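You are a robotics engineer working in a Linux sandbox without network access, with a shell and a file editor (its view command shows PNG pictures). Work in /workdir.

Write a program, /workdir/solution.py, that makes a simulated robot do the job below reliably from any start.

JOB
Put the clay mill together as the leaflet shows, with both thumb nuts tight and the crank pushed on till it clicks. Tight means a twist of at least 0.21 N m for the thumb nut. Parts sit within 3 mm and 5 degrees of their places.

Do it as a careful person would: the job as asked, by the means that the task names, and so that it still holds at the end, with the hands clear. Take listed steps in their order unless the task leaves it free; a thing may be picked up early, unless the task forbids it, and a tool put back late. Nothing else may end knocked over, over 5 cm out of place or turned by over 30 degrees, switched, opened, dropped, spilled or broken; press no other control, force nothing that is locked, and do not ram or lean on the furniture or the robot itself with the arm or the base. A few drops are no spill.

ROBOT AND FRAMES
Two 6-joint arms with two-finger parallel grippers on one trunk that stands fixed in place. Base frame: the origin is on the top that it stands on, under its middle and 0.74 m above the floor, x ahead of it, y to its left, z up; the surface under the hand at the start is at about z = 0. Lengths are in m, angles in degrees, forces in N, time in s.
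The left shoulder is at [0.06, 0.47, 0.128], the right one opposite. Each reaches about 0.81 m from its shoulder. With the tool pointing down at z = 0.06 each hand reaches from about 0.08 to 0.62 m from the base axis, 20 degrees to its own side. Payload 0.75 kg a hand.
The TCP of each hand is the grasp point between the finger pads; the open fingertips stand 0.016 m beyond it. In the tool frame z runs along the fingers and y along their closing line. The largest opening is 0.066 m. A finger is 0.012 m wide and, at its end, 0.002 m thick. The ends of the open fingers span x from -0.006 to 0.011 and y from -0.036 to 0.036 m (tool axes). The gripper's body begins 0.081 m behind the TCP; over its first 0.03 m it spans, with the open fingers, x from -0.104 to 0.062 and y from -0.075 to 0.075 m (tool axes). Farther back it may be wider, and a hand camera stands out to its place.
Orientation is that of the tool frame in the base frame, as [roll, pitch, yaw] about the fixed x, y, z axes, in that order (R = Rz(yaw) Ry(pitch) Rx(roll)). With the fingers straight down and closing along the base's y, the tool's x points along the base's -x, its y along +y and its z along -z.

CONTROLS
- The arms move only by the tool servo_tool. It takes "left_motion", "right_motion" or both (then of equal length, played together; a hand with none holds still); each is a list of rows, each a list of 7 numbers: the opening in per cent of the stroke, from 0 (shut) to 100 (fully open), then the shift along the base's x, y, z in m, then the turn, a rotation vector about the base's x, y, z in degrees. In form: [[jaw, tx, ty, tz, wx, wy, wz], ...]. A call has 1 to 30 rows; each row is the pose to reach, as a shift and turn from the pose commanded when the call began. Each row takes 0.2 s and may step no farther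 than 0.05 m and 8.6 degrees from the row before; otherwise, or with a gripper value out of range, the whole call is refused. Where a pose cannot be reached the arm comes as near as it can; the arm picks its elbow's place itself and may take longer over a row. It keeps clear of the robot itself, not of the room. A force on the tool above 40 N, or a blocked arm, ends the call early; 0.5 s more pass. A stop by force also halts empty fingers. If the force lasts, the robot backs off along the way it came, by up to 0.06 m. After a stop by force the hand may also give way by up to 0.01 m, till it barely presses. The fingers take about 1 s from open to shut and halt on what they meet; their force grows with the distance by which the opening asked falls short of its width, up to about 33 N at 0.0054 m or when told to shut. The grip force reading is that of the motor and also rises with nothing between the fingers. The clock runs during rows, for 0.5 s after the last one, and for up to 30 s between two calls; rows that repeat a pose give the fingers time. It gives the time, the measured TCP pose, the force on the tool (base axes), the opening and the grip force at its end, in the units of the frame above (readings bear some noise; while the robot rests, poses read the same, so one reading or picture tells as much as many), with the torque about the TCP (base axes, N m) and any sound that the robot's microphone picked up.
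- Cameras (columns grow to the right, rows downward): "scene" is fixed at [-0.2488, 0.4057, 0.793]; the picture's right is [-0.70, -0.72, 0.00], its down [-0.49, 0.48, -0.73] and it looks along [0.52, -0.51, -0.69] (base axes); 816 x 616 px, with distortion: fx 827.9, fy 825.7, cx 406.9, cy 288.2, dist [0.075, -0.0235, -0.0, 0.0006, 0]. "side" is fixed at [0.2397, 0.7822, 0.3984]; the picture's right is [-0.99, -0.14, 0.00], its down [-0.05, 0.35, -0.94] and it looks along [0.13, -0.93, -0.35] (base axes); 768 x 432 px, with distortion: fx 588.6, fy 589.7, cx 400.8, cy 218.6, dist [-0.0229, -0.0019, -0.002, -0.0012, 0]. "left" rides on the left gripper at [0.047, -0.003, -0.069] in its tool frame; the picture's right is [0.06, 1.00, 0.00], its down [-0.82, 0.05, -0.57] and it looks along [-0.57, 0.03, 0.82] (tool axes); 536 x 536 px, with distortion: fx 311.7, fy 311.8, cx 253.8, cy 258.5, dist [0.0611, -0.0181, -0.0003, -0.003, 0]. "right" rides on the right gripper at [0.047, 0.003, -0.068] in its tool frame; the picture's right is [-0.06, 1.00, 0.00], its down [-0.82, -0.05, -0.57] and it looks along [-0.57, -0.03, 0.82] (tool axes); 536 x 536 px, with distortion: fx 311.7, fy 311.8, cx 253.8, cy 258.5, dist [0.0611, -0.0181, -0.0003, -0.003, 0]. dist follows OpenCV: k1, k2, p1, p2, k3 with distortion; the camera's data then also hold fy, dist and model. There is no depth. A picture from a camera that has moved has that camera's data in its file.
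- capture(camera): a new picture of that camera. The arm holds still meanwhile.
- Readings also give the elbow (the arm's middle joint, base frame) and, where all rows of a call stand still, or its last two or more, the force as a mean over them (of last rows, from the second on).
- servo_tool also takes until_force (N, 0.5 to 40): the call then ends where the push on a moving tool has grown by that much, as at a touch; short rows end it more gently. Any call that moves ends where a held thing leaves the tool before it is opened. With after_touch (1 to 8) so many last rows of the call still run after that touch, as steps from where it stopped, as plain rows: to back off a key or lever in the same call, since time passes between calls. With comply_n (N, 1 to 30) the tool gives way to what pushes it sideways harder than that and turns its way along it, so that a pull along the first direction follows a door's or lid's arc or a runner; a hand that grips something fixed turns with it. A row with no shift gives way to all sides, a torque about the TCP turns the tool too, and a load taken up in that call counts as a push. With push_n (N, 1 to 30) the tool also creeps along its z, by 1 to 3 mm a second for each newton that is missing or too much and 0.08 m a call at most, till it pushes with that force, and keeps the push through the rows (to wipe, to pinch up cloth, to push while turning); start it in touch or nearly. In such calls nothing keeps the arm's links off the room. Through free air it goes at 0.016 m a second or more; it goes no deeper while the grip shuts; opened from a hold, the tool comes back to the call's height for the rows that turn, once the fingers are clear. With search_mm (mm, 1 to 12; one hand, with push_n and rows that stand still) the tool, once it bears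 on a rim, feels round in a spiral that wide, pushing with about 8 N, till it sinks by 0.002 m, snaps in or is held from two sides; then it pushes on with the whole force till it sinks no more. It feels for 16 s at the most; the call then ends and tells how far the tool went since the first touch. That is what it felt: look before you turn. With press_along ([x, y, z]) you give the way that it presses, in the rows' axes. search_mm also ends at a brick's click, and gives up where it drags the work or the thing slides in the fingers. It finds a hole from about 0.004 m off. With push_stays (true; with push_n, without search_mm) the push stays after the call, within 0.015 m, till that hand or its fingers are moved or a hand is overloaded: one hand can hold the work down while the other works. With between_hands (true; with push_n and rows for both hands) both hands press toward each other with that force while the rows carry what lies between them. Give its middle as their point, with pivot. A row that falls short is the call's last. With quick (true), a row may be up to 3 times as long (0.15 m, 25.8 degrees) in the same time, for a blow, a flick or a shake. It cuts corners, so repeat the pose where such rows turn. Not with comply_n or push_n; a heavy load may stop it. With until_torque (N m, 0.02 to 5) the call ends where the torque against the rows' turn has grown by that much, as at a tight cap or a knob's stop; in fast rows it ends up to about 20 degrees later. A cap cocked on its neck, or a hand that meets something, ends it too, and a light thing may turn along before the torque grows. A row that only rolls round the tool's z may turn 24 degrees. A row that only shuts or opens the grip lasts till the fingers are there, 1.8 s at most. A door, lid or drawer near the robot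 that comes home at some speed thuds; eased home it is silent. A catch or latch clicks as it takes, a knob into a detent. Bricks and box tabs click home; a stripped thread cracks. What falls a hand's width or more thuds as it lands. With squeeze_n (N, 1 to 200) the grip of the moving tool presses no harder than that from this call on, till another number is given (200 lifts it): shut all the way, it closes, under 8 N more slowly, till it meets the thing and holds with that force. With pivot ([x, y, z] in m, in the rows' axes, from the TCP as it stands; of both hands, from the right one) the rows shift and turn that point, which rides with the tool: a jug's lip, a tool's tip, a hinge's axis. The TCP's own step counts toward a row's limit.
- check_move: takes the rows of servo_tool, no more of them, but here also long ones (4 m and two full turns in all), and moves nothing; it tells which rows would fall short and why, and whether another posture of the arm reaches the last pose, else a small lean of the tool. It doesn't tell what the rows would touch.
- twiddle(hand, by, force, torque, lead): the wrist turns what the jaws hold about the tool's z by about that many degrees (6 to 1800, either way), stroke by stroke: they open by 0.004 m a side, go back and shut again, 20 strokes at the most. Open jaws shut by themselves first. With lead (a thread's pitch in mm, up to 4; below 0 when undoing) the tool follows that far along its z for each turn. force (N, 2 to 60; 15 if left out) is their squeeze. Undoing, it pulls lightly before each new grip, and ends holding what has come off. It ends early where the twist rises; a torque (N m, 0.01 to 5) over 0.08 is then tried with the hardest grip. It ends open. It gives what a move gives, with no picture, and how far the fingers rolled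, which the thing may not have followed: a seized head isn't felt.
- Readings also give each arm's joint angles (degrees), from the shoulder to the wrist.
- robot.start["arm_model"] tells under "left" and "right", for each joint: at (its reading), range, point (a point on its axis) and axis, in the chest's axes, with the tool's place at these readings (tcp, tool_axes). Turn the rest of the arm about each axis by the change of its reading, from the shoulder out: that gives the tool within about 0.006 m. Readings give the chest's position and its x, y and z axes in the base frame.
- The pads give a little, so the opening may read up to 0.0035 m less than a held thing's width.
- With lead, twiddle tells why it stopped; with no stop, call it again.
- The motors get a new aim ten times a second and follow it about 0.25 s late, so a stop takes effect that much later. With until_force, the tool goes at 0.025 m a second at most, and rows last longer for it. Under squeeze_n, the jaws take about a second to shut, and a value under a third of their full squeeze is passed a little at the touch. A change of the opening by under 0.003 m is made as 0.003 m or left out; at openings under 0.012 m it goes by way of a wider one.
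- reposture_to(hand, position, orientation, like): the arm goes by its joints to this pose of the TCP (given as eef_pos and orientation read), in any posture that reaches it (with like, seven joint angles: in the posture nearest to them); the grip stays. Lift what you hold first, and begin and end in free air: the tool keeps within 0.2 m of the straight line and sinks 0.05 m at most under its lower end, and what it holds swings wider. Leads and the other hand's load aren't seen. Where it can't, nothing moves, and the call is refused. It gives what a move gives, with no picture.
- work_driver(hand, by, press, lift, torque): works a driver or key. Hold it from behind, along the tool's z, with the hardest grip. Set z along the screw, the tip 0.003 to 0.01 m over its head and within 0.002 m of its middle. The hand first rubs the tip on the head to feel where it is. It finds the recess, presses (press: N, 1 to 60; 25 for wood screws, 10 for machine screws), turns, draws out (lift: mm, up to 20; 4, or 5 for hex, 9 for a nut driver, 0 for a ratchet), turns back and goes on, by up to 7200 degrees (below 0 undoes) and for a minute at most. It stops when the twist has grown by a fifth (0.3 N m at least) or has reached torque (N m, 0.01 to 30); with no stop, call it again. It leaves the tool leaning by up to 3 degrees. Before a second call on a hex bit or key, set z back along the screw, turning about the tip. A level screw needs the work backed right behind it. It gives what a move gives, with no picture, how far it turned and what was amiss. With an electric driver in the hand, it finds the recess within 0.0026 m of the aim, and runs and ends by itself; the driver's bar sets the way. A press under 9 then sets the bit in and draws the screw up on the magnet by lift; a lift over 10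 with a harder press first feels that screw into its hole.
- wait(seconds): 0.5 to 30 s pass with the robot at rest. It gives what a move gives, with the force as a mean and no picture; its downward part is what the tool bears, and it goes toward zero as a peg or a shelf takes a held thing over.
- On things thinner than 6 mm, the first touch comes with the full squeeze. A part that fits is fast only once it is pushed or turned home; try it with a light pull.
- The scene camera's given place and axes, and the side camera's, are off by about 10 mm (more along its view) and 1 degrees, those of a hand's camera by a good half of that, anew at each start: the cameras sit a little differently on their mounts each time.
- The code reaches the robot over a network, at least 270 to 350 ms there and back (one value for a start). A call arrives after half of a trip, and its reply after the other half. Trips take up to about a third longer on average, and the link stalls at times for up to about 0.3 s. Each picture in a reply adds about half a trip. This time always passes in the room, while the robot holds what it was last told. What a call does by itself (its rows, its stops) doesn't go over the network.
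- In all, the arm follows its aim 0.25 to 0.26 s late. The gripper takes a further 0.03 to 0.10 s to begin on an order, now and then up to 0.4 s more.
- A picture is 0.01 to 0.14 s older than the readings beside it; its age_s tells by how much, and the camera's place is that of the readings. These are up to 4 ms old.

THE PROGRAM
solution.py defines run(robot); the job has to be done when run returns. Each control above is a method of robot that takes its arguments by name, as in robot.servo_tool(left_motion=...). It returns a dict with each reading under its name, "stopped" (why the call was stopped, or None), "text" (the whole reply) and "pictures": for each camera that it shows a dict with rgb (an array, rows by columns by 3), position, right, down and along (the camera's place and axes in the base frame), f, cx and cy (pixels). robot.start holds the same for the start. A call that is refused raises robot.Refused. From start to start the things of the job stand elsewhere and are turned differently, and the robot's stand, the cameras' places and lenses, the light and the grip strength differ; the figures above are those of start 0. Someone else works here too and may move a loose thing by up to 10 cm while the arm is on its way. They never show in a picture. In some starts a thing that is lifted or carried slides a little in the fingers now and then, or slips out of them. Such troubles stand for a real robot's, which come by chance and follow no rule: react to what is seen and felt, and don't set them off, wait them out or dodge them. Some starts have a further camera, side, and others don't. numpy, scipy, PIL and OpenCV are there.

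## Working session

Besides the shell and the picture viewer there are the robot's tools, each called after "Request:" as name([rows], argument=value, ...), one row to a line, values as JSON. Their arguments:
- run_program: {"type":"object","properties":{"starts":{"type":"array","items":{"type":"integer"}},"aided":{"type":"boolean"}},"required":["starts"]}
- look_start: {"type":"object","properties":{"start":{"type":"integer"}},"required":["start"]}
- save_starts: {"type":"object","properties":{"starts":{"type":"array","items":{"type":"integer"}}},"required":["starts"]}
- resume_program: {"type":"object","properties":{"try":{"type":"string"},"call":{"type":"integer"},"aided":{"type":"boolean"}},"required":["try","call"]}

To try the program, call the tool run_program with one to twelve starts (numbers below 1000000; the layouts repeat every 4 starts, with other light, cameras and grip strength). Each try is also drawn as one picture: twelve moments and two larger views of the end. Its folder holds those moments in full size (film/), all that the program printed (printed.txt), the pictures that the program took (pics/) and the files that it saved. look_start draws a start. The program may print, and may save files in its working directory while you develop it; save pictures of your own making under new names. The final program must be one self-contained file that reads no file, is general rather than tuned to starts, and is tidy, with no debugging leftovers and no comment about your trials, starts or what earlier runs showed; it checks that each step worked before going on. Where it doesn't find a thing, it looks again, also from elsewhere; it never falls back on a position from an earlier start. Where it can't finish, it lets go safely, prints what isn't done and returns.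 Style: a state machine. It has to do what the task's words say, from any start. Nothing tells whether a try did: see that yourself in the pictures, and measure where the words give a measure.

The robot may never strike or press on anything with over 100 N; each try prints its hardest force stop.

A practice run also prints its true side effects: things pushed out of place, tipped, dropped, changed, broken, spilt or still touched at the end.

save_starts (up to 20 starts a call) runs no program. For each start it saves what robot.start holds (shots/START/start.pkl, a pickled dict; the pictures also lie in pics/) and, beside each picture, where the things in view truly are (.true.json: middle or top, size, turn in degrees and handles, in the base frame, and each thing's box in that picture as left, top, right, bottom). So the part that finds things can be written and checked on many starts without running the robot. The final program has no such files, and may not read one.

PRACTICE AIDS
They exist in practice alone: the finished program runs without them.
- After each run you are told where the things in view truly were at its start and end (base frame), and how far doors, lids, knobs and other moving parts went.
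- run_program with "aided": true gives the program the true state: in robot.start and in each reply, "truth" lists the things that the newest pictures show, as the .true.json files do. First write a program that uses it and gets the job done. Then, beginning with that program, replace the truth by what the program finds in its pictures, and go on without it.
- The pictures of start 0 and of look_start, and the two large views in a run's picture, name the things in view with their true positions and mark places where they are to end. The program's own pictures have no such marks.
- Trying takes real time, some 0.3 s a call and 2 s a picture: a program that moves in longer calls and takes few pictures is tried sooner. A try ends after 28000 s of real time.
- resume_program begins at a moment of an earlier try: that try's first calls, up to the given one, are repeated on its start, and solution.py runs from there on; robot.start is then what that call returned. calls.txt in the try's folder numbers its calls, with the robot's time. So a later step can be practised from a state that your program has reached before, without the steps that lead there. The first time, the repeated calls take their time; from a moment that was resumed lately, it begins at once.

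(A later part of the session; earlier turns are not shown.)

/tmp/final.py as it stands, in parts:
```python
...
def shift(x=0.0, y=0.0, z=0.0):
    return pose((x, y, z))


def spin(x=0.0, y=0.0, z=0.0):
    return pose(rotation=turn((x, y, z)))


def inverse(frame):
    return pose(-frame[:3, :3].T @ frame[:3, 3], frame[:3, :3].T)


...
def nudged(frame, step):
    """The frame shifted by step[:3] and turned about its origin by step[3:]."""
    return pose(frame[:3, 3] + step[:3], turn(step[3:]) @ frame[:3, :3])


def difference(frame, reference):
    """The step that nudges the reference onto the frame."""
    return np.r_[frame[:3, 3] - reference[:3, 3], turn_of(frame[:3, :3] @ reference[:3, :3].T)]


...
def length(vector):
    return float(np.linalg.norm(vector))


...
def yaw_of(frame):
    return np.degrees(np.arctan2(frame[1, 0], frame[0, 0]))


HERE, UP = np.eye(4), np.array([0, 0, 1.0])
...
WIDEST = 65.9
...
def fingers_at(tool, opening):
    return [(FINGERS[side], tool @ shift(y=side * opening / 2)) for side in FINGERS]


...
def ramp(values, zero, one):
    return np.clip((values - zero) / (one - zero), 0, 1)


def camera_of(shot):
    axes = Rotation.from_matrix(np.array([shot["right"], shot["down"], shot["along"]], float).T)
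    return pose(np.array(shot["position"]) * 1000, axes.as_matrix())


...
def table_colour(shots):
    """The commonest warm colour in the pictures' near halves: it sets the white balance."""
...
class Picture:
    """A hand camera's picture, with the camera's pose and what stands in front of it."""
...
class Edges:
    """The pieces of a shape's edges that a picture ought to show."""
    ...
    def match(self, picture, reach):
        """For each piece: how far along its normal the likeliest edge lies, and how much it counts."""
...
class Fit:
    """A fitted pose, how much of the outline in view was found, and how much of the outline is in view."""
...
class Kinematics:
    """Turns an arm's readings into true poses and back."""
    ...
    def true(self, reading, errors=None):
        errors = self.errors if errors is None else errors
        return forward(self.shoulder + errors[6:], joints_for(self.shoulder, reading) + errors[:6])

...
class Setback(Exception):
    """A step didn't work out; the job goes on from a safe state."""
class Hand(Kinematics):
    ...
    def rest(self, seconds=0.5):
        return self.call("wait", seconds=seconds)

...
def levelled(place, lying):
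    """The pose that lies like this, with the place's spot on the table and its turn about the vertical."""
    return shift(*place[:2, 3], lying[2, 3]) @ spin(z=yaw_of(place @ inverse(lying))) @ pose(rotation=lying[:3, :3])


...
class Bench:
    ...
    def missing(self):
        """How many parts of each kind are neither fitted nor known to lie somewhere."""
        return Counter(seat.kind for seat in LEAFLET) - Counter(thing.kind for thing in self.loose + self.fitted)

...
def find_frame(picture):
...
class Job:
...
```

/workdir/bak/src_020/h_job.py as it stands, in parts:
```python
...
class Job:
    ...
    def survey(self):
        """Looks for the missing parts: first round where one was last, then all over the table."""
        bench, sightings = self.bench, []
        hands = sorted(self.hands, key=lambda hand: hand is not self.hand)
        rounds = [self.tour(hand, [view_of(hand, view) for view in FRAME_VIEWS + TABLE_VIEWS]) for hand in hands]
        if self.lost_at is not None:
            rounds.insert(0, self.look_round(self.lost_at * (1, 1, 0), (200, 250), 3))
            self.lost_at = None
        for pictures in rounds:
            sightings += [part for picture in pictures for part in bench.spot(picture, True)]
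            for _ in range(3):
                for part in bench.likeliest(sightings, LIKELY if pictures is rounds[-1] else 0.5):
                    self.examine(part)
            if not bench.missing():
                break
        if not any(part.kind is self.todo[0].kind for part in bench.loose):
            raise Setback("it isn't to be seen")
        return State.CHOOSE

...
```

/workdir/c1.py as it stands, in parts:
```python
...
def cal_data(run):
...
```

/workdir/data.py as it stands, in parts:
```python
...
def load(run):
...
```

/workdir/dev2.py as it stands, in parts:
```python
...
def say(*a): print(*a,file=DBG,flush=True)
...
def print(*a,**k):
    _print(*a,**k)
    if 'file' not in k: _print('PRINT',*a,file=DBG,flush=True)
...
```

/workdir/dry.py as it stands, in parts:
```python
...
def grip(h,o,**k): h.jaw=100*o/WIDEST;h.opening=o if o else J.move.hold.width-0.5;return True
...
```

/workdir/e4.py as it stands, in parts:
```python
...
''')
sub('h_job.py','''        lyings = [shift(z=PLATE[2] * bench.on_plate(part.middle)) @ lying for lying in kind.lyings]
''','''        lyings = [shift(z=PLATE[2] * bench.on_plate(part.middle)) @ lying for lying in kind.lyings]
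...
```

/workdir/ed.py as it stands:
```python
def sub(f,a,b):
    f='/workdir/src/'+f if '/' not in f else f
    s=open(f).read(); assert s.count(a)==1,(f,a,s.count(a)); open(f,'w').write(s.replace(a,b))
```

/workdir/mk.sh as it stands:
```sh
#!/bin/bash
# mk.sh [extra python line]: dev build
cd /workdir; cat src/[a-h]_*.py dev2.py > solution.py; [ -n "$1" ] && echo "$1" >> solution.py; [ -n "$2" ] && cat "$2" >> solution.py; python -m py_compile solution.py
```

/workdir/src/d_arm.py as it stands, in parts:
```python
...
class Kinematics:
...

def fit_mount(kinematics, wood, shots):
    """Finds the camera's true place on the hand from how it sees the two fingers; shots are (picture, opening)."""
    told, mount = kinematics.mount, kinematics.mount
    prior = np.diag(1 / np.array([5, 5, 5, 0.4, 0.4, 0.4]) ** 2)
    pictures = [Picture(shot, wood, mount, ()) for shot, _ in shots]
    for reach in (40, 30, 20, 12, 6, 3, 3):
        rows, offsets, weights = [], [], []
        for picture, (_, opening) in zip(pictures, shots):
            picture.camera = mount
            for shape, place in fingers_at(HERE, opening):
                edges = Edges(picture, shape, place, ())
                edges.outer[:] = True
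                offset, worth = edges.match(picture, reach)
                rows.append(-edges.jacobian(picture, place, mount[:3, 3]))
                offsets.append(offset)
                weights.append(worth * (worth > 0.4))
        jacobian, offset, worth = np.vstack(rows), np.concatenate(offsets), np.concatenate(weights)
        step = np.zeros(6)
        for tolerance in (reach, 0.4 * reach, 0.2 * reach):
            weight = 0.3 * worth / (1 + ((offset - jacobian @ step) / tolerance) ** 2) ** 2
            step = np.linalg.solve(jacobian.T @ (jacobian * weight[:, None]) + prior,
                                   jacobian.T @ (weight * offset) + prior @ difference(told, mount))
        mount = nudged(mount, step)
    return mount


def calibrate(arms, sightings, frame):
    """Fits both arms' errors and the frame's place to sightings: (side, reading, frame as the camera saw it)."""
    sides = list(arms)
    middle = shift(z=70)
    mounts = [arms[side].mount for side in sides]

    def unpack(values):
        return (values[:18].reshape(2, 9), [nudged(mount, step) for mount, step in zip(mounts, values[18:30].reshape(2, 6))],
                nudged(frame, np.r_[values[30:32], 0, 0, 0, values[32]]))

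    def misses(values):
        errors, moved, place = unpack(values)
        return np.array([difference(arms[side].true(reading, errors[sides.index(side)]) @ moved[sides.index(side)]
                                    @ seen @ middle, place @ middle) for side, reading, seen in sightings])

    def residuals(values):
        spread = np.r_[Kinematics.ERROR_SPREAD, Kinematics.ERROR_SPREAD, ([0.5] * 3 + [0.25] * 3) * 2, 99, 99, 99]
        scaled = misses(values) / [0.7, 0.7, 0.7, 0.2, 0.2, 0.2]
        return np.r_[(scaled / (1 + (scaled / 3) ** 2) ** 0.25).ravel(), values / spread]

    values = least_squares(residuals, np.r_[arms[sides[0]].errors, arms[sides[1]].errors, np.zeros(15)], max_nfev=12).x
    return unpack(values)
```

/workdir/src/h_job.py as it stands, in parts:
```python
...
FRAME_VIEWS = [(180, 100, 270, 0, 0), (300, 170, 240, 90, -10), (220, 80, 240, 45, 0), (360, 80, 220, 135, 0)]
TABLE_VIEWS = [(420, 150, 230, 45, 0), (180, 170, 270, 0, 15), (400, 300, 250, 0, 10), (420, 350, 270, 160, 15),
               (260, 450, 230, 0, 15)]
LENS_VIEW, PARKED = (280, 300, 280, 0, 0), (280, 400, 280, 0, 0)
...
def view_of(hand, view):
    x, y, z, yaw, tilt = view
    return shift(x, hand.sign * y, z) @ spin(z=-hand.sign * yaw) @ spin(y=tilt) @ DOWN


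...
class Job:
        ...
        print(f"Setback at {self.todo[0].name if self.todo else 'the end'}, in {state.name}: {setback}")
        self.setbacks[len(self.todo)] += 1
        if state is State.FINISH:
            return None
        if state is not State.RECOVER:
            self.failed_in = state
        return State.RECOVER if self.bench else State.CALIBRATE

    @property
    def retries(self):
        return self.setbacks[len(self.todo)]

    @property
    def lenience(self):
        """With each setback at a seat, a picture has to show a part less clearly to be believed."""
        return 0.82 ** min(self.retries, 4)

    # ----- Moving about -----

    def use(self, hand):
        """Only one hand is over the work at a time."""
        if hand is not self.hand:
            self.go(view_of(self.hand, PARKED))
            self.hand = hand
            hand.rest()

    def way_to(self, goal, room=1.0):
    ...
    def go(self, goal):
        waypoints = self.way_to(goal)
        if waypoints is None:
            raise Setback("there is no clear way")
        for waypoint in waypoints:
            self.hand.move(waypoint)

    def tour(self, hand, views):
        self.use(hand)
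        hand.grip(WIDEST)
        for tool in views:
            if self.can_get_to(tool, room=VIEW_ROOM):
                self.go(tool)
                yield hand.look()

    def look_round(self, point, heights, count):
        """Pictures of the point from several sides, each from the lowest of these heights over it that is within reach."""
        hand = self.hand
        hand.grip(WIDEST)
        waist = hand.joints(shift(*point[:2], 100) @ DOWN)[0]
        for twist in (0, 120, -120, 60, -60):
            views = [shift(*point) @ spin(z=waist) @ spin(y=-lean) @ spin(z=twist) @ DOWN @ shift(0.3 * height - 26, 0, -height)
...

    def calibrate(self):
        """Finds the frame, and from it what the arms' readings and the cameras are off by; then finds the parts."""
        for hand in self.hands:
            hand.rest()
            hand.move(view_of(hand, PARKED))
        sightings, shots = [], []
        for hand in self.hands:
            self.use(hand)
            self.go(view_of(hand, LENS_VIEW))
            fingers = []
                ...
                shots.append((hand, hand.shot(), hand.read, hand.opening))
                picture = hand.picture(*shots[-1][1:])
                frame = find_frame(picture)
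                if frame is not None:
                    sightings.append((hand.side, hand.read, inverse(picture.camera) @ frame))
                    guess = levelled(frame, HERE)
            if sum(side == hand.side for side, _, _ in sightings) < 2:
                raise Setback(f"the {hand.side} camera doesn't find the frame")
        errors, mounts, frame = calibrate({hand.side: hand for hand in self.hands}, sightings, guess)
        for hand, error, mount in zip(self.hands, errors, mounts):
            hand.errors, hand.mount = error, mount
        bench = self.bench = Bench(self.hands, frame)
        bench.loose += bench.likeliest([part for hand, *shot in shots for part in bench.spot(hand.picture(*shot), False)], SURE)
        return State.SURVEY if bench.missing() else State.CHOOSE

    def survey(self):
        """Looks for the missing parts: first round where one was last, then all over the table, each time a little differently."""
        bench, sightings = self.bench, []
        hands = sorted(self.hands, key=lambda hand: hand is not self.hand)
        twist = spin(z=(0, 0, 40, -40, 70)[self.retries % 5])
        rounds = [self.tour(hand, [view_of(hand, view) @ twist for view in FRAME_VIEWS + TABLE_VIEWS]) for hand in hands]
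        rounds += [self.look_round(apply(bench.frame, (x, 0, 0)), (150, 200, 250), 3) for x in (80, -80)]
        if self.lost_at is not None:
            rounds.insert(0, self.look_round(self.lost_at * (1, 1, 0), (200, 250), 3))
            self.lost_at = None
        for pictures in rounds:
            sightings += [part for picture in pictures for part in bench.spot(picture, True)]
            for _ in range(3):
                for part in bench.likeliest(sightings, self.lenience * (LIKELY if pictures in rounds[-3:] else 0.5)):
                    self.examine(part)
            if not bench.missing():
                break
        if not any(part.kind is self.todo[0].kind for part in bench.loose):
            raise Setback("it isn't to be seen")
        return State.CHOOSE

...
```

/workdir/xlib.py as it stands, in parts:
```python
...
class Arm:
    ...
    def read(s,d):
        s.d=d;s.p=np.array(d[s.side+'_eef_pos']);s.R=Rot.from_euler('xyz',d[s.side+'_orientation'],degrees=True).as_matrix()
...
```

```bash
cd /workdir && export OPENBLAS_NUM_THREADS=1 && python - <<'E'
from ed import sub
s=open('src/d_arm.py').read()
a=s.index('def fit_mount(');b=s.index('def calibrate(')
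new='''def refine_mount(pictures, openings, mount, told):
    """Draws the camera's place on the hand onto the fingers' edges in the pictures."""
    prior = np.diag(1 / np.array([5, 5, 5, 0.4, 0.4, 0.4]) ** 2)
    for reach in (40, 30, 20, 12, 6, 3, 3):
        rows, offsets, weights = [], [], []
        for picture, opening in zip(pictures, openings):
            picture.camera = mount
            for shape, place in fingers_at(HERE, opening):
                edges = Edges(picture, shape, place, ())
                edges.outer[:] = True
                offset, worth = edges.match(picture, reach)
                rows.append(-edges.jacobian(picture, place, mount[:3, 3]))
                offsets.append(offset)
                weights.append(worth * (worth > 0.4))
        jacobian, offset, worth = np.vstack(rows), np.concatenate(offsets), np.concatenate(weights)
        step = np.zeros(6)
        for tolerance in (reach, 0.4 * reach, 0.2 * reach):
            weight = 0.3 * worth / (1 + ((offset - jacobian @ step) / tolerance) ** 2) ** 2
            step = np.linalg.solve(jacobian.T @ (jacobian * weight[:, None]) + prior,
                                   jacobian.T @ (weight * offset) + prior @ difference(told, mount))
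        mount = nudged(mount, step)
    return Fit(mount, float(np.mean(worth * ramp(np.abs(offset - jacobian @ step), 1.6, 0.7))))


def fit_mount(told, wood, shots):
    """Finds the camera's true place on the hand from how it sees the two fingers; shots are (picture, opening)."""
    pictures, openings = [Picture(shot, wood, told, ()) for shot, _ in shots], [opening for _, opening in shots]
    starts = [told @ shift(x, y, z) for z in (0, -16, 16) for x, y in ((0, 0), (7, 0), (-7, 0), (0, 7), (0, -7))]
    return max((refine_mount(pictures, openings, start, told) for start in starts), key=lambda fit: fit.support)


'''
open('src/d_arm.py','w').write(s[:a]+new+s[b:])
E
cat > c3.py <<'E'
from c1 import *
R=pickle.load(open('/tmp/mounts.pkl','rb'));rng=np.random.default_rng(0)
for run,s,told,m,wood,f,sup in R[int(sys.argv[1])::2]:
    t=time.time();fit=fit_mount(told,wood,f);t=time.time()-t
    pics=[Picture(x,wood,told,()) for x,_ in f];one=refine_mount(pics,[o for _,o in f],told,told)
    d=difference(fit.place,m)
    far=nudged(fit.place@shift(*(rng.normal(size=3)*[7,7,16])),np.r_[0,0,0,rng.normal(size=3)*0.4]);f2=fit_mount(far,wood,f)
    print(run,s,'one %.2f best %.2f'%(one.support,fit.support),d,'| far',difference(far,fit.place)[:3].round(),'%.2f'%f2.support,difference(f2.place,fit.place)[:3],'%.1fs'%t,flush=True)
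E
python c3.py 0 > /tmp/c30.txt & python c3.py 1 > /tmp/c31.txt; wait; cat /tmp/c30.txt /tmp/c31.txt
```

```text
017_start20 right one 0.75 best 0.75 [-0.  0. -0.  0.  0.  0.] | far [-5.  1.  9.] 0.75 [0.07 0.16 0.09] 1.0s
017_start20 left one 0.81 best 0.81 [ 0. -0.  0.  0. -0. -0.] | far [-5.  1.  9.] 0.81 [-0.02  0.07 -0.02] 1.0sTraceback (most recent call last):
  File "/workdir/c3.py", line 7, in <module>
    far=nudged(fit.place@shift(*(rng.normal(size=3)*[7,7,16])),np.r_[0,0,0,rng.normal(size=3)*0.4]);f2=fit_mount(far,wood,f)
                                                                                                       ~~~~~~~~~^^^^^^^^^^^^
  File "/workdir/src/d_arm.py", line 91, in fit_mount
    return max((refine_mount(pictures, openings, start, told) for start in starts), key=lambda fit: fit.support)
  File "/workdir/src/d_arm.py", line 91, in <genexpr>
    return max((refine_mount(pictures, openings, start, told) for start in starts), key=lambda fit: fit.support)
                ~~~~~~~~~~~~^^^^^^^^^^^^^^^^^^^^^^^^^^^^^^^^^
  File "/workdir/src/d_arm.py", line 73, in refine_mount
    offset, worth = edges.match(picture, reach)
                    ~~~~~~~~~~~^^^^^^^^^^^^^^^^
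  File "/workdir/src/c_vision.py", line 181, in match
    profile = sum(sample(picture.rgb, line + k * self.along[:, None]) for k in (-1.3, 0, 1.3)) / 3
              ~~~^^^^^^^^^^^^^^^^^^^^^^^^^^^^^^^^^^^^^^^^^^^^^^^^^^^^^^^^^^^^^^^^^^^^^^^^^^^^^
  File "/workdir/src/c_vision.py", line 181, in <genexpr>
    profile = sum(sample(picture.rgb, line + k * self.along[:, None]) for k in (-1.3, 0, 1.3)) / 3
                  ~~~~~~^^^^^^^^^^^^^^^^^^^^^^^^^^^^^^^^^^^^^^^^^^^^^
  File "/workdir/src/c_vision.py", line 152, in sample
    return cv2.remap(image, pixels.astype(np.float32), None, cv2.INTER_LINEAR, borderMode=cv2.BORDER_REPLICATE)
           ~~~~~~~~~^^^^^^^^^^^^^^^^^^^^^^^^^^^^^^^^^^^^^^^^^^^^^^^^^^^^^^^^^^^^^^^^^^^^^^^^^^^^^^^^^^^^^^^^^^^
cv2.error: OpenCV(4.12.0) /io/opencv/modules/imgproc/src/imgwarp.cpp:1703: error: (-215:Assertion failed) !_map1.empty() in function 'remap'

Traceback (most recent call last):
  File "/workdir/c3.py", line 7, in <module>
    far=nudged(fit.place@shift(*(rng.normal(size=3)*[7,7,16])),np.r_[0,0,0,rng.normal(size=3)*0.4]);f2=fit_mount(far,wood,f)
                                                                                                       ~~~~~~~~~^^^^^^^^^^^^
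  File "/workdir/src/d_arm.py", line 91, in fit_mount
    return max((refine_mount(pictures, openings, start, told) for start in starts), key=lambda fit: fit.support)
  File "/workdir/src/d_arm.py", line 91, in <genexpr>
    return max((refine_mount(pictures, openings, start, told) for start in starts), key=lambda fit: fit.support)
                ~~~~~~~~~~~~^^^^^^^^^^^^^^^^^^^^^^^^^^^^^^^^^
  File "/workdir/src/d_arm.py", line 73, in refine_mount
    offset, worth = edges.match(picture, reach)
                    ~~~~~~~~~~~^^^^^^^^^^^^^^^^
  File "/workdir/src/c_vision.py", line 181, in match
    profile = sum(sample(picture.rgb, line + k * self.along[:, None]) for k in (-1.3, 0, 1.3)) / 3
              ~~~^^^^^^^^^^^^^^^^^^^^^^^^^^^^^^^^^^^^^^^^^^^^^^^^^^^^^^^^^^^^^^^^^^^^^^^^^^^^^
  File "/workdir/src/c_vision.py", line 181, in <genexpr>
    profile = sum(sample(picture.rgb, line + k * self.along[:, None]) for k in (-1.3, 0, 1.3)) / 3
                  ~~~~~~^^^^^^^^^^^^^^^^^^^^^^^^^^^^^^^^^^^^^^^^^^^^^
  File "/workdir/src/c_vision.py", line 152, in sample
    return cv2.remap(image, pixels.astype(np.float32), None, cv2.INTER_LINEAR, borderMode=cv2.BORDER_REPLICATE)
           ~~~~~~~~~^^^^^^^^^^^^^^^^^^^^^^^^^^^^^^^^^^^^^^^^^^^^^^^^^^^^^^^^^^^^^^^^^^^^^^^^^^^^^^^^^^^^^^^^^^^
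cv2.error: OpenCV(4.12.0) /io/opencv/modules/imgproc/src/imgwarp.cpp:1703: error: (-215:Assertion failed) !_map1.empty() in function 'remap'
```

```bash
cd /workdir && export OPENBLAS_NUM_THREADS=1 && python - <<'E'
from ed import sub
sub('d_arm.py','''                edges = Edges(picture, shape, place, ())
                edges.outer[:] = True
''','''                edges = Edges(picture, shape, place, ())
                if not len(edges.points):
                    return Fit(mount)
                edges.outer[:] = True
''')
E
python c3.py 0 > /tmp/c30.txt & python c3.py 1 > /tmp/c31.txt; wait; cat /tmp/c30.txt /tmp/c31.txt | sed 's/  */ /g'
```

```text
017_start20 right one 0.75 best 0.75 [-0. 0. -0. 0. 0. 0.] | far [-5. 1. 9.] 0.75 [0.07 0.16 0.09] 1.0s
017_start21 right one 0.75 best 0.75 [-0. -0. 0. 0. -0. -0.] | far [ 1. 9. -13.] 0.75 [ 0.02 -0.28 -0.03] 1.0s
017_start22 right one 0.83 best 0.83 [-0. -0. 0. 0. 0. -0.] | far [ 14. -16. -15.] 0.83 [ 0.06 -0.22 0.01] 0.9s
017_start23 right one 0.77 best 0.77 [ 0. -0. -0. -0. -0. -0.] | far [-5. 3. -6.] 0.77 [0.07 0.45 0.05] 0.8s
017_start24 right one 0.80 best 0.80 [-0. -0.01 -0. -0. 0. -0. ] | far [ 6. 7. -10.] 0.80 [-0.04 0.12 -0.15] 0.9s
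017_start25 right one 0.83 best 0.84 [-0. -0. -0. 0. 0. -0.] | far [ 3. -7. -1.] 0.84 [-0.12 -0.01 -0.18] 0.9s
017_start26 right one 0.78 best 0.78 [ 0. -0. -0. -0. 0. -0.] | far [-6. -5. 11.] 0.78 [0.09 0.3 0.17] 0.9s
017_start27 right one 0.74 best 0.74 [ 0. -0. 0. -0. -0. -0.] | far [-7. 9. 0.] 0.74 [-0.25 0.44 -0.38] 0.9s
020_start101 right one 0.83 best 0.83 [ 0. -0. 0. 0. 0. -0.] | far [-12. 12. -1.] 0.83 [ 0.03 0.08 -0.02] 0.9s
020_start104 right one 0.61 best 0.61 [-0. -0. -0. 0. 0. -0.] | far [-6. -9. 4.] 0.61 [0.2 0.17 0.29] 0.9s
020_start110 right one 0.68 best 0.68 [ 0. -0. 0. 0. -0. -0.] | far [-9. -4. 27.] 0.68 [-0.01 0.06 0.05] 0.9s
020_start111 right one 0.77 best 0.77 [-0. 0. 0. 0. 0. 0.] | far [-14. 10. 3.] 0.77 [-0.19 0.17 -0.27] 0.8s
020_start118 right one 0.81 best 0.81 [ 0. -0. -0. -0. 0. -0.] | far [-13. 6. 26.] 0.81 [-0.03 0.12 0.01] 0.9s
020_start124 right one 0.45 best 0.45 [-0. 0. 0. 0. -0. 0.] | far [-13. -0. -6.] 0.46 [0.05 0.06 0.08] 0.9s
020_start125 right one 0.75 best 0.75 [ 0.01 0. 0. 0. -0. 0. ] | far [-8. -9. 5.] 0.75 [0.05 0.31 0.05] 0.9s
020_start128 right one 0.60 best 0.61 [ 0. 0. 0. 0. -0. -0.] | far [ -5. -2. -12.] 0.60 [-0.05 0.06 -0.06] 0.9s
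020_start129 right one 0.71 best 0.71 [-0. 0.01 0. 0. 0. 0. ] | far [ 16. 2. -15.] 0.71 [-0.06 0.08 -0.12] 0.9s
020_start134 right one 0.74 best 0.74 [ 0. 0. -0. 0. -0. 0.] | far [-2. -1. 16.] 0.74 [0.05 0.05 0.08] 0.9s
020_start137 right one 0.71 best 0.71 [ 0. 0. 0. 0. -0. 0.] | far [ 4. -16. -9.] 0.71 [-0.06 -0.02 -0.11] 0.9s
021_start28 right one 0.82 best 0.82 [-0. 0. 0. 0. -0. 0.] | far [-9. 4. 22.] 0.82 [-0.22 0.4 -0.12] 0.9s
021_start29 right one 0.77 best 0.77 [-0. -0. -0. -0. 0. 0.] | far [-6. 5. -2.] 0.77 [-0.08 -0.25 -0.09] 0.9s
021_start30 right one 0.78 best 0.78 [ 0. -0. 0. -0. -0. -0.] | far [ 4. -10. -8.] 0.78 [0.09 0. 0.12] 0.8s
021_start31 right one 0.82 best 0.82 [-0. -0.01 -0. -0. 0. -0.01] | far [-8. 2. -5.] 0.82 [-0.11 0.19 -0.14] 0.8s
021_start32 right one 0.70 best 0.70 [ 0. 0. 0. 0. -0. 0.] | far [ -9. -17. -1.] 0.71 [-0.06 -0.02 -0.06] 0.9s
021_start33 right one 0.79 best 0.79 [-0. -0. -0.01 -0. 0. 0. ] | far [ 19. 4. -24.] 0.79 [-0.04 0.54 -0.22] 0.9s
022_start34 right one 0.41 best 0.43 [-0.12 0.09 -0.81 0.01 -0.02 0.05] | far [ 7. -2. -11.] 0.43 [ 0.02 -0.54 -0.11] 0.8s
022_start35 right one 0.54 best 0.54 [-0. -0. 0. -0. -0. -0.] | far [ 11. 3. -15.] 0.54 [-0.01 -0.35 -0.19] 0.8s
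022_start36 right one 0.82 best 0.82 [-0. -0. -0. -0. 0. -0.] | far [-15. -5. 25.] 0.82 [-0.04 -0.07 0. ] 0.9s
022_start37 right one 0.81 best 0.81 [-0. 0. 0. 0. 0. 0.] | far [-16. 11. 11.] 0.81 [-0.15 0.11 -0.12] 0.9s
022_start38 right one 0.81 best 0.81 [ 0. -0. 0. -0. 0. -0.] | far [ 14. 5. -19.] 0.81 [0.05 0.26 0. ] 1.0s
022_start39 right one 0.79 best 0.79 [-0. 0. -0. 0. 0. 0.] | far [ 0. -1. 12.] 0.79 [ 0.03 -0.04 0.05] 0.9s
022_start40 right one 0.76 best 0.77 [-0. -0. -0.01 -0. 0. -0. ] | far [-11. -4. -1.] 0.76 [ 0.22 -0.04 0.36] 0.9s
022_start41 right one 0.68 best 0.68 [ 0. 0. 0. 0. -0. 0.] | far [ 2. 8. -4.] 0.68 [ 0.18 -0.16 0.18] 1.0s
022_start42 right one 0.80 best 0.80 [ 0. -0. -0. -0. 0. -0.] | far [ 3. -3. -11.] 0.80 [0.14 0.1 0.11] 0.8s
026_start200 right one 0.77 best 0.77 [ 0. 0. 0. 0. -0. 0.] | far [1. 6. 4.] 0.77 [-0.01 0.15 -0.01] 0.9s
026_start201 right one 0.78 best 0.78 [-0. -0. -0. 0. 0. -0.] | far [ -6. 1. -20.] 0.78 [0.08 0.18 0.01] 0.9s
026_start202 right one 0.71 best 0.72 [-0. -0. -0.01 -0. 0. -0. ] | far [11. 1. -9.] 0.72 [-0.03 0.11 -0.1 ] 0.9s
026_start203 right one 0.81 best 0.81 [-0. -0. 0. -0. 0. 0.] | far [ 1. -4. -9.] 0.81 [-0.18 0.03 -0.22] 0.9s
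026_start204 right one 0.76 best 0.76 [ 0. -0.01 0.03 0. -0. -0.01] | far [12. -3. -5.] 0.76 [-0.09 0. -0.14] 0.9s
026_start205 right one 0.68 best 0.69 [-0. 0. -0. 0. 0. 0.] | far [ 24. -7. -18.] 0.68 [ 0.46 -0.42 0.57] 0.9s
026_start206 right one 0.72 best 0.72 [-0. -0.02 -0. -0.01 0. -0.01] | far [-6. 9. 13.] 0.72 [-0.25 -0.1 -0.28] 0.8s
026_start207 right one 0.70 best 0.70 [-0. -0. 0. -0. 0. -0.] | far [-12. -3. -14.] 0.70 [-0.09 -0.17 -0.11] 0.9s
026_start208 right one 0.68 best 0.68 [-0. 0. 0. -0. 0. 0.] | far [-3. 7. 14.] 0.68 [0.07 0.18 0.09] 0.8s
026_start209 right one 0.65 best 0.65 [ 0. 0. 0. 0. -0. 0.] | far [ -7. -6. -19.] 0.65 [ 0.02 -0.36 -0.04] 0.8s
026_start210 right one 0.75 best 0.75 [0. 0. 0. 0. 0. 0.] | far [ 1. -0. -11.] 0.74 [ 0.3 -0.17 0.25] 0.8s
026_start211 right one 0.82 best 0.82 [-0. 0. -0. -0. 0. 0.] | far [ -0. 19. -14.] 0.82 [0.14 0.05 0.05] 0.8s
029_start309 right one 0.27 best 0.50 [-9.85 -5.91 9.35 0.01 0.16 0.3 ] | far [ 16. 1. -14.] 0.50 [-0.13 0.21 -0.15] 0.8s
017_start20 left one 0.81 best 0.81 [ 0. -0. 0. 0. -0. -0.] | far [-5. 1. 9.] 0.81 [-0.02 0.07 -0.02] 1.0s
017_start21 left one 0.81 best 0.82 [ 0. 0. 0.02 0. -0. 0. ] | far [ 2. 9. -13.] 0.81 [ 0.01 -0.02 -0.05] 0.9s
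017_start22 left one 0.81 best 0.81 [-0. 0.01 -0.01 0. 0. 0.01] | far [ 12. -17. -15.] 0.80 [ 0.02 -0.2 0.04] 0.9s
017_start23 left one 0.83 best 0.83 [-0. 0.01 0. 0. 0. 0. ] | far [-5. 3. -6.] 0.83 [ 0.04 0.3 -0.01] 0.9s
017_start24 left one 0.80 best 0.80 [ 0. -0. 0. -0. -0. -0.] | far [ 7. 6. -10.] 0.80 [-0.07 -0.01 -0.16] 0.9s
017_start25 left one 0.83 best 0.83 [-0. 0. -0. -0. 0. 0.] | far [ 2. -7. -1.] 0.83 [-0.08 0.13 -0.17] 0.9s
017_start26 left one 0.84 best 0.84 [-0. 0. -0. 0. 0. 0.] | far [-7. -4. 11.] 0.84 [0.22 0.55 0.21] 0.9s
017_start27 left one 0.82 best 0.82 [ 0. -0.01 0.01 -0. -0. -0. ] | far [-6. 10. 0.] 0.81 [-0.27 0.4 -0.5 ] 0.9s
020_start101 left one 0.82 best 0.83 [-0. -0. -0.01 -0. 0. 0. ] | far [-10. 13. -1.] 0.82 [-0.07 0.02 -0.09] 0.9s
020_start104 left one 0.71 best 0.71 [ 0. -0. -0. 0. -0. -0.] | far [-7. -9. 4.] 0.71 [ 0.11 -0.04 0.09] 0.9s
020_start110 left one 0.76 best 0.76 [ 0. 0. -0. 0. -0. 0.] | far [-9. -3. 28.] 0.76 [-0.07 -0.01 -0.02] 0.9s
020_start111 left one 0.81 best 0.82 [-0. -0. 0. 0. 0. -0.] | far [-13. 12. 3.] 0.81 [ 0.02 0.04 -0.01] 0.9s
020_start118 left one 0.82 best 0.82 [ 0.01 0. 0.01 0. -0.01 0. ] | far [-13. 8. 26.] 0.82 [ 0.13 -0. 0.22] 0.9s
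020_start124 left one 0.70 best 0.70 [ 0.01 -0.06 0.09 -0.01 -0.01 -0.04] | far [-13. 1. -6.] 0.69 [-0.07 -0.28 0.03] 0.9s
020_start125 left one 0.81 best 0.81 [ 0. 0. 0. 0. -0. -0.] | far [-10. -8. 5.] 0.81 [0.09 0.28 0.02] 0.9s
020_start128 left one 0.80 best 0.80 [ 0. -0. 0. -0. -0. -0.] | far [ -5. -2. -12.] 0.79 [ 0.07 0.04 -0.07] 1.0s
020_start129 left one 0.78 best 0.78 [ 0. -0. 0. -0. -0. -0.] | far [ 16. 0. -15.] 0.77 [-0.1 0.16 -0.26] 0.9s
020_start134 left one 0.83 best 0.83 [ 0.01 -0. 0.01 -0. -0.01 -0. ] | far [-2. -1. 16.] 0.83 [0.13 0.36 0.08] 0.9s
020_start137 left one 0.77 best 0.77 [0. 0. 0. 0. 0. 0.] | far [ 2. -16. -9.] 0.77 [-0.05 -0.05 -0.07] 0.9s
021_start28 left one 0.82 best 0.82 [ 0. 0.01 0. 0. -0. 0. ] | far [-8. 5. 22.] 0.82 [-0.02 0.31 -0.07] 0.9s
021_start29 left one 0.82 best 0.82 [ 0. -0. 0. 0. -0. -0.] | far [-5. 6. -2.] 0.82 [-0.11 -0.33 -0.03] 0.9s
021_start30 left one 0.82 best 0.82 [ 0. 0. -0.01 -0. -0. 0. ] | far [ 3. -10. -9.] 0.81 [-0.04 0.08 -0.1 ] 0.9s
021_start31 left one 0.81 best 0.81 [-0. -0.01 -0. -0. 0. -0. ] | far [-7. 3. -5.] 0.81 [-0.15 0.17 -0.29] 0.9s
021_start32 left one 0.82 best 0.82 [-0. 0. -0. 0. 0. -0.] | far [-11. -16. -0.] 0.83 [-0.19 0.1 -0.28] 0.9s
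021_start33 left one 0.77 best 0.77 [ 0. -0. 0. -0. -0. -0.] | far [ 20. 1. -24.] 0.77 [ 0.03 0.19 -0.1 ] 0.9s
022_start34 left one 0.66 best 0.66 [-0. -0.01 -0. -0. 0. -0. ] | far [ 7. -2. -12.] 0.66 [-0.24 -0.53 -0.39] 0.9s
022_start35 left one 0.65 best 0.65 [0. 0. 0. 0. 0. 0.] | far [ 12. 1. -15.] 0.66 [-0.09 -0.28 -0.13] 0.9s
022_start36 left one 0.83 best 0.83 [ 0. -0. -0. -0. 0. 0.] | far [-16. -3. 25.] 0.83 [ 0.01 -0.11 0.12] 1.0s
022_start37 left one 0.84 best 0.84 [ 0. 0. -0. 0. -0. 0.] | far [-14. 13. 10.] 0.84 [-0.09 -0.05 -0.09] 0.9s
022_start38 left one 0.82 best 0.83 [-0. -0. 0.02 0.01 0. -0.01] | far [ 15. 3. -19.] 0.82 [ 0.1 -0.01 0.09] 1.0s
022_start39 left one 0.79 best 0.79 [ 0. 0. -0. -0. -0. 0.] | far [ 0. -1. 12.] 0.80 [-0.02 0.11 0.03] 0.8s
022_start40 left one 0.83 best 0.83 [ 0. -0. 0.01 -0. -0. -0. ] | far [-11. -3. -1.] 0.83 [ 0.25 -0.21 0.36] 0.8s
022_start41 left one 0.80 best 0.81 [-0. 0. 0. 0. 0. 0.] | far [ 3. 7. -3.] 0.81 [0.12 0.11 0.13] 0.8s
022_start42 left one 0.81 best 0.81 [-0. -0.01 0. -0. 0. -0. ] | far [ 3. -4. -11.] 0.81 [ 0.3 -0.13 0.36] 0.8s
026_start200 left one 0.78 best 0.78 [-0. 0. -0. 0. 0. 0.] | far [2. 6. 4.] 0.78 [0.04 0.05 0.04] 0.9s
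026_start201 left one 0.81 best 0.81 [ 0. 0. -0. 0. -0. 0.] | far [ -6. 1. -20.] 0.81 [-0.05 0.09 -0.2 ] 0.9s
026_start202 left one 0.82 best 0.82 [-0. -0. 0. -0. 0. -0.] | far [11. -1. -9.] 0.82 [-0.08 -0.1 -0.05] 0.9s
026_start203 left one 0.82 best 0.82 [-0. -0.01 -0. -0. 0. -0.01] | far [ 0. -5. -9.] 0.81 [-0.08 0.08 -0.15] 0.9s
026_start204 left one 0.80 best 0.80 [ 0. -0. 0. -0. -0. -0.] | far [12. -4. -5.] 0.80 [-0.1 -0.04 -0.23] 1.1s
026_start205 left one 0.80 best 0.80 [ 0. 0. -0. 0. 0. 0.] | far [ 23. -10. -18.] 0.81 [ 0.38 -0.19 0.71] 1.0s
026_start206 left one 0.82 best 0.82 [-0. 0. -0. 0. 0. 0.] | far [-5. 9. 13.] 0.82 [-0.26 -0.16 -0.32] 1.0s
026_start207 left one 0.79 best 0.79 [ 0. -0. 0. -0. -0. 0.] | far [-12. -2. -15.] 0.79 [-0.13 -0.09 -0.16] 0.8s
026_start208 left one 0.78 best 0.78 [ 0. -0.01 0. -0. 0. -0. ] | far [-2. 8. 14.] 0.79 [ 0. -0.1 0.06] 0.9s
026_start209 left one 0.81 best 0.81 [-0. 0. -0. 0. 0. 0.] | far [ -7. -5. -19.] 0.81 [ 0.04 -0.07 0.05] 0.9s
026_start210 left one 0.81 best 0.81 [ 0. -0. -0. -0. -0. -0.] | far [ 1. -0. -11.] 0.80 [ 0.15 -0.08 0.16] 0.9s
026_start211 left one 0.82 best 0.82 [ 0. 0. -0. 0. -0. 0.] | far [ 2. 19. -14.] 0.82 [0.1 0.05 0.04] 0.9s
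029_start309 left one 0.77 best 0.77 [-0. 0. 0.01 0. -0. -0. ] | far [ 16. -1. -14.] 0.78 [-0.07 -0.1 -0.03] 0.8s
```

```bash
cd /workdir && export OPENBLAS_NUM_THREADS=1 && cat > c4.py <<'E'
from c1 import *
R=pickle.load(open('/tmp/mounts.pkl','rb'));runs=list(dict.fromkeys(r[0] for r in R))[::-1];out={}
for run in runs[int(sys.argv[1])::2]:
    st,D=cal_data(run);arms={};sightings=[];guess=None
    for s in ('right','left'):
        K=arms[s]=Kinematics(st,s);K.told=K.mount;f=[(x[0],x[1]) for x in D[s][:2]];wood=table_colour([x[0] for x in f]);K.mount=fit_mount(K.told,wood,f).place
        for shot,o,fn in D[s][2:]:
            read=camera_of(shot)@inverse(K.told);T=K.true(read);p=Picture(shot,wood,T@K.mount,fingers_at(T,o));F=find_frame(p)
            if F is not None: sightings.append((s,read,inverse(p.camera)@F));guess=levelled(F,HERE)
    out[run]=(arms,sightings,guess);pickle.dump({k:({s:vars(a) for s,a in v[0].items()},v[1],v[2]) for k,v in out.items()},open('/tmp/sight%s.pkl'%sys.argv[1],'wb'))
    E,M,F=calibrate(arms,sightings,guess);mid=shift(z=70)
    mis={s:np.array([length(difference(arms[s].true(r,E[i])@M[i]@seen@mid,F@mid)[:3]) for t,r,seen in sightings if t==s]) for i,s in enumerate(arms)}
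    print(run,F[:2,3],'%.2f'%yaw_of(F),[(len(v),round(float(np.median(v)),2),round(float(v.max()),1)) for v in mis.values()],flush=True)
E
timeout 560 python c4.py 0 > /tmp/c40.txt 2>&1 & timeout 560 python c4.py 1 > /tmp/c41.txt 2>&1; wait; cat /tmp/c40.txt /tmp/c41.txt
```

```text
029_start309 [274.99 -11.97] -0.71 [(4, 0.34, 0.6), (4, 0.45, 0.5)]
026_start210 [281.16 -10.32] 0.03 [(5, 0.65, 0.7), (4, 0.7, 0.8)]
026_start208 [ 285.88 -109.93] 0.46 [(5, 0.61, 0.8), (3, 0.24, 0.3)]
026_start206 [281.76 -10.91] -0.25 [(4, 0.6, 0.7), (4, 0.81, 1.0)]
026_start204 [ 285.4  -109.86] 0.52 [(5, 0.69, 0.8), (3, 0.22, 0.2)]
026_start202 [281.32 -10.46] -0.15 [(4, 0.53, 0.6), (4, 0.77, 1.0)]
026_start200 [ 285.22 -109.72] 0.53 [(5, 0.61, 0.7), (2, 0.06, 0.1)]
022_start41 [273.78 -12.  ] -0.70 [(4, 0.45, 0.7), (4, 0.42, 0.6)]
022_start39 [283.06 -11.15] -0.23 [(4, 0.29, 0.5), (4, 0.56, 0.6)]
022_start37 [274.38 -12.3 ] -0.85 [(4, 0.35, 0.4), (4, 0.43, 0.7)]
022_start35 [282.84 -10.22] -0.24 [(4, 0.37, 0.5), (4, 0.65, 0.7)]
021_start33 [275.18 -11.64] -0.76 [(4, 0.31, 0.6), (4, 0.46, 0.5)]
021_start31 [282.39 -10.83] -0.18 [(4, 0.3, 0.4), (4, 0.57, 0.8)]
021_start29 [274.24 -11.78] -0.85 [(4, 0.3, 0.6), (4, 0.44, 0.6)]
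020_start137 [274.78 -12.26] -0.75 [(4, 0.31, 0.6), (4, 0.59, 0.7)]
020_start129 [274.04 -11.44] -0.65 [(4, 0.3, 0.5), (4, 0.36, 0.5)]
020_start125 [274.44 -11.78] -0.77 [(4, 0.34, 0.6), (4, 0.5, 0.6)]
020_start118 [280.3  -10.41] -0.03 [(4, 0.56, 0.6), (4, 0.62, 1.0)]
020_start110 [282.23 -11.1 ] -0.27 [(4, 0.57, 0.7), (4, 0.71, 0.8)]
020_start101 [273.84 -12.33] -0.64 [(4, 0.37, 0.6), (4, 0.36, 0.6)]
017_start26 [281.38 -10.39] -0.09 [(4, 0.55, 0.6), (4, 0.81, 0.9)]
017_start24 [ 285.48 -109.97] 0.57 [(5, 0.59, 0.7), (3, 0.52, 0.8)]
017_start22 [280.8 -10.8] -0.21 [(4, 0.43, 0.6), (4, 0.78, 1.0)]
017_start20 [ 285.39 -109.76] 0.51 [(5, 0.62, 0.8), (3, 0.13, 0.1)]
026_start211 [282.72 -10.8 ] -0.36 [(4, 0.35, 0.4), (4, 0.57, 0.7)]
026_start209 [274.5  -11.88] -0.63 [(4, 0.26, 0.5), (4, 0.37, 0.4)]
026_start207 [283.38 -11.68] -0.20 [(4, 0.74, 0.9), (4, 0.46, 0.5)]
026_start205 [275.01 -11.93] -0.72 [(4, 0.24, 0.3), (4, 0.43, 0.6)]
026_start203 [283.13 -10.95] -0.34 [(4, 0.34, 0.4), (4, 0.51, 0.7)]
026_start201 [274.34 -11.77] -0.64 [(4, 0.29, 0.6), (4, 0.43, 0.6)]
022_start42 [280.95 -10.3 ] -0.14 [(4, 0.61, 0.8), (4, 0.68, 0.8)]
022_start40 [ 284.8  -109.17] 0.72 [(5, 0.78, 1.0), (3, 0.34, 0.4)]
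022_start38 [280.74 -10.79] -0.20 [(4, 0.49, 0.7), (4, 0.67, 0.8)]
022_start36 [ 286.34 -110.15] 0.39 [(5, 0.51, 0.7), (3, 0.52, 0.7)]
022_start34 [280.98 -10.18] -0.02 [(5, 0.5, 0.9), (4, 0.66, 0.8)]
021_start32 [ 284.91 -109.55] 0.60 [(5, 0.66, 0.8), (3, 0.22, 0.3)]
021_start30 [281.33 -10.44] -0.09 [(5, 0.53, 0.7), (4, 0.69, 0.8)]
021_start28 [ 283.17 -108.15] 0.77 [(6, 0.63, 1.7), (3, 0.29, 0.3)]
020_start134 [280.84 -10.83] -0.13 [(4, 0.57, 0.7), (4, 0.82, 1.2)]
020_start128 [ 285.57 -109.81] 0.48 [(6, 0.78, 1.2), (3, 0.11, 0.1)]
020_start124 [ 285.24 -109.38] 0.85 [(5, 0.71, 0.8), (3, 0.33, 0.5)]
020_start111 [281.81 -10.41] -0.08 [(4, 0.35, 0.7), (4, 0.54, 0.6)]
020_start104 [ 285.14 -109.55] 0.69 [(5, 0.69, 0.8), (3, 0.16, 0.2)]
017_start27 [282.44 -10.75] -0.21 [(4, 0.32, 0.3), (4, 0.55, 0.6)]
017_start25 [273.89 -11.49] -0.54 [(4, 0.24, 0.3), (4, 0.43, 0.6)]
017_start23 [282.86 -11.15] -0.38 [(4, 0.41, 0.5), (4, 0.57, 0.9)]
017_start21 [274.4  -12.13] -0.77 [(4, 0.36, 0.6), (4, 0.39, 0.5)]
```

```bash
cd /workdir && export OPENBLAS_NUM_THREADS=1 && python - <<'E'
from ed import sub
sub('d_arm.py','''    """Fits both arms' errors and the frame's place to sightings: (side, reading, frame as the camera saw it)."""''',
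'''    """Fits both arms' errors and the frame's place to sightings: (side, reading, frame as the camera saw it).

    Gives the errors, the cameras' mounts, the frame's place, and how far the sightings still disagree."""''')
sub('d_arm.py','''    return unpack(values)
''','''    return *unpack(values), float(np.median(np.linalg.norm(misses(values)[:, :3], axis=1)))
''')
sub('h_job.py','''    # ----- Moving about -----
''','''    @property
    def askance(self):
        """After setbacks the cameras look from other angles."""
        return spin(z=(0, 0, 40, -40, 70)[self.retries % 5])

    # ----- Moving about -----
''')
sub('h_job.py','''            self.use(hand)
            self.go(view_of(hand, LENS_VIEW))
            fingers = []
            for opening in (26, WIDEST):
                hand.grip(opening)
                hand.rest()
                fingers.append((hand.shot(), hand.opening))
            shots.append((hand, fingers[1][0], hand.read, hand.opening))
            hand.wood = table_colour([shot for shot, _ in fingers])
            hand.mount = fit_mount(hand, hand.wood, fingers)
            for view in FRAME_VIEWS + TABLE_VIEWS:
                self.go(view_of(hand, view))
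''','''            shots.append((hand, self.find_mount(hand), hand.read, hand.opening))
            views = [view_of(hand, view) @ self.askance for view in FRAME_VIEWS + TABLE_VIEWS]
            for view in filter(self.way_to, views):
                self.go(view)
''')
sub('h_job.py','''        errors, mounts, frame = calibrate({hand.side: hand for hand in self.hands}, sightings, guess)
''','''        errors, mounts, frame, scatter = calibrate({hand.side: hand for hand in self.hands}, sightings, guess)
        if scatter > 1.3 / self.lenience:
            raise Setback("the sightings of the frame don't agree")
''')
sub('h_job.py','''    def calibrate(self):
''','''    def find_mount(self, hand):
        """Finds how the camera sits on the hand from two pictures of the fingers; gives the one where they are open."""
        self.use(hand)
        self.go(view_of(hand, LENS_VIEW) @ self.askance)
        shots = []
        for opening in (26, WIDEST):
            hand.grip(opening)
            hand.rest()
            shots.append((hand.shot(), hand.opening))
        hand.wood = table_colour([shot for shot, _ in shots])
        fit = fit_mount(hand.told, hand.wood, shots)
        if fit.support < 0.4 * self.lenience:
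            raise Setback(f"the {hand.side} camera doesn't make out the fingers")
        hand.mount = fit.place
        return shots[-1][0]

    def calibrate(self):
''')
sub('h_job.py','''        twist = spin(z=(0, 0, 40, -40, 70)[self.retries % 5])
        rounds = [self.tour(hand, [view_of(hand, view) @ twist for view in FRAME_VIEWS + TABLE_VIEWS]) for hand in hands]
''','''        rounds = [self.tour(hand, [view_of(hand, view) @ self.askance for view in FRAME_VIEWS + TABLE_VIEWS]) for hand in hands]
''')
sub('h_job.py','''        """Looks for the missing parts: first round where one was last, then all over the table, each time a little differently."""
        bench, sightings = self.bench, []
''','''        """Looks for the missing parts: first round where one was last, then all over the table.

        One that stays missing may be in its seat after all, so its twin has to wait till that has been looked at again."""
        bench, kind, sightings = self.bench, self.todo[0].kind, []
''')
sub('h_job.py','''        if not any(part.kind is self.todo[0].kind for part in bench.loose):
            raise Setback("it isn't to be seen")''','''        if bench.missing()[kind] and (self.retries < 3 or not any(part.kind is kind for part in bench.loose)):
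            raise Setback("it isn't to be seen")''')
E
cat > c5.py <<'E'
from c1 import *
S={**pickle.load(open('/tmp/sight0.pkl','rb')),**pickle.load(open('/tmp/sight1.pkl','rb'))}
R={(r[0],r[1]):r for r in pickle.load(open('/tmp/mounts.pkl','rb'))}
def arms_of(d):
    out={}
    for s,v in d.items(): K=Kinematics.__new__(Kinematics);vars(K).update(v);out[s]=K
    return out
d,si,g=S['029_start309'];a=arms_of(d);print('good',calibrate(a,si,g)[3]);a['right'].mount=R['029_start309','right'][3];print('wrong mount',calibrate(a,si,g)[3])
print(sorted(round(calibrate(arms_of(d),si,g)[3],2) for d,si,g in S.values()))
E
python c5.py; cat dry.py | head -60
```

```text
good 0.38275158372133256
wrong mount 2.335573373703019
[0.3, 0.31, 0.31, 0.34, 0.35, 0.35, 0.36, 0.36, 0.36, 0.37, 0.37, 0.38, 0.38, 0.39, 0.39, 0.4, 0.41, 0.41, 0.42, 0.42, 0.43, 0.44, 0.45, 0.45, 0.48, 0.49, 0.51, 0.52, 0.52, 0.52, 0.53, 0.54, 0.56, 0.56, 0.57, 0.58, 0.6, 0.61, 0.61, 0.61, 0.62, 0.65, 0.68, 0.69, 0.69, 0.69, 0.76]
from lib import *
import t7
from t7 import bench_for
G=t7.__dict__
def play(h,tools,**o):
    for t in tools:
        if not h.reaches(t,-8): h.reply=dict(stopped='dry reach %s'%h.joints(t));return False
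    h.read=h.reading(tools[-1]);return True
def grip(h,o,**k): h.jaw=100*o/WIDEST;h.opening=o if o else J.move.hold.width-0.5;return True
Hand.play=play;Hand.grip=grip;Hand.rest=lambda h,*a:None;Hand.look=lambda h:None;Hand.can_follow=lambda h,w:True
import lib;lib.match_part=lambda p,k,l,s,b,r,close:Part(k,l,1,s);Job.last_look=lambda j:True;Job.check_hold=lambda j,p:None;Job.sight=lambda j:None
def feed(j,home,out,idle,goal,*a):
    d=j.distance(home,out);g=max(goal-0.1,0);j.hand.play([shift(*((g-d)*out))@j.hand.tool]);return g
Job.feed=feed;Job.start_thread=lambda j,h:True;
def tighten(j): j.tight=True;return State.RELEASE
Job.tighten=tighten
click=Job.click
def click_(j): j.hand.clicked=True;click(j);return j.straighten()
Job.click=click_
Job.check_seat=lambda j,p,s:(np.zeros(6),Fit(HERE,support=1,shown=1));Job.survey=lambda j:(print('   lost',j.todo[0].name),State.FINISH)[1]
ch=Job.choose
def choose(j):
    o=ch(j)
    if o is State.APPROACH: j.count+=1;j.txt.append('%s%s%s'%(j.move.hand.side[0],'*' if j.move.hold not in j.move.part.kind.holds else '',j.move.spots[0][:2,3].astype(int).tolist() if j.move.spots else ''))
    return o
Job.choose=choose
def shuffle(B,rng):
    parts=B.loose;B.loose=[];B.frame=shift(*rng.uniform(-12,12,2))@B.frame@spin(z=rng.uniform(-6,6));B.bare[:]=True
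    for p in sorted(parts,key=lambda p:p.kind not in LARGE):
        for i in range(200):
            T=shift(*rng.uniform(-1,1,2)*(30 if p.kind.holds is ROLLER_HOLDS else 70))@p.place@spin(z=rng.uniform(-30,30))
            if 100<T[0,3]<520 and clearance(apply(T,p.kind.skin),B.obstacles(),30)>24: break
        else: T=p.place
        p.place=T;B.loose.append(p)
for a in sys.argv[1:]:
    run,_,seed=a.partition(':');t=time.time()
    J,B=bench_for('runs/008_start'+run);J.count=0;J.txt=[]
    if seed: shuffle(B,np.random.default_rng(int(seed)))
    for h in J.hands: h.read=h.reading(view_of(h,PARKED));h.force=np.zeros(3)
    J.run(State.CHOOSE);print(a,J.count,'%.0fs'%(time.time()-t),' '.join(J.txt) if not seed else '')
```

```bash
cd /workdir && export OPENBLAS_NUM_THREADS=1 && cat > ex14.py <<'E'
_init=Job.__init__
def init(self,robot):
    _init(self,robot);self.todo=self.todo[:N]
Job.__init__=init
_cal=calibrate;COUNT=[0]
def calibrate(*a):
    o=_cal(*a);COUNT[0]+=1;say('  scatter',o[3],len(a[1]),o[2][:2,3])
    return (*o[:3],9.0) if COUNT[0]<=FAILS else o
E
./mk.sh "N=2;FAILS=2" ex14.py && timeout 300 python dry.py 0 2>&1 | tail -3
```

```text
The clay mill is put together.
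0 22 27s r r*[120, -120] r r l[140, -40] r r*[120, -160] r r l[140, -40] r l[140, -40] r r l*[140, -40] r l[140, -20] r l*[140, 20] r r r
```

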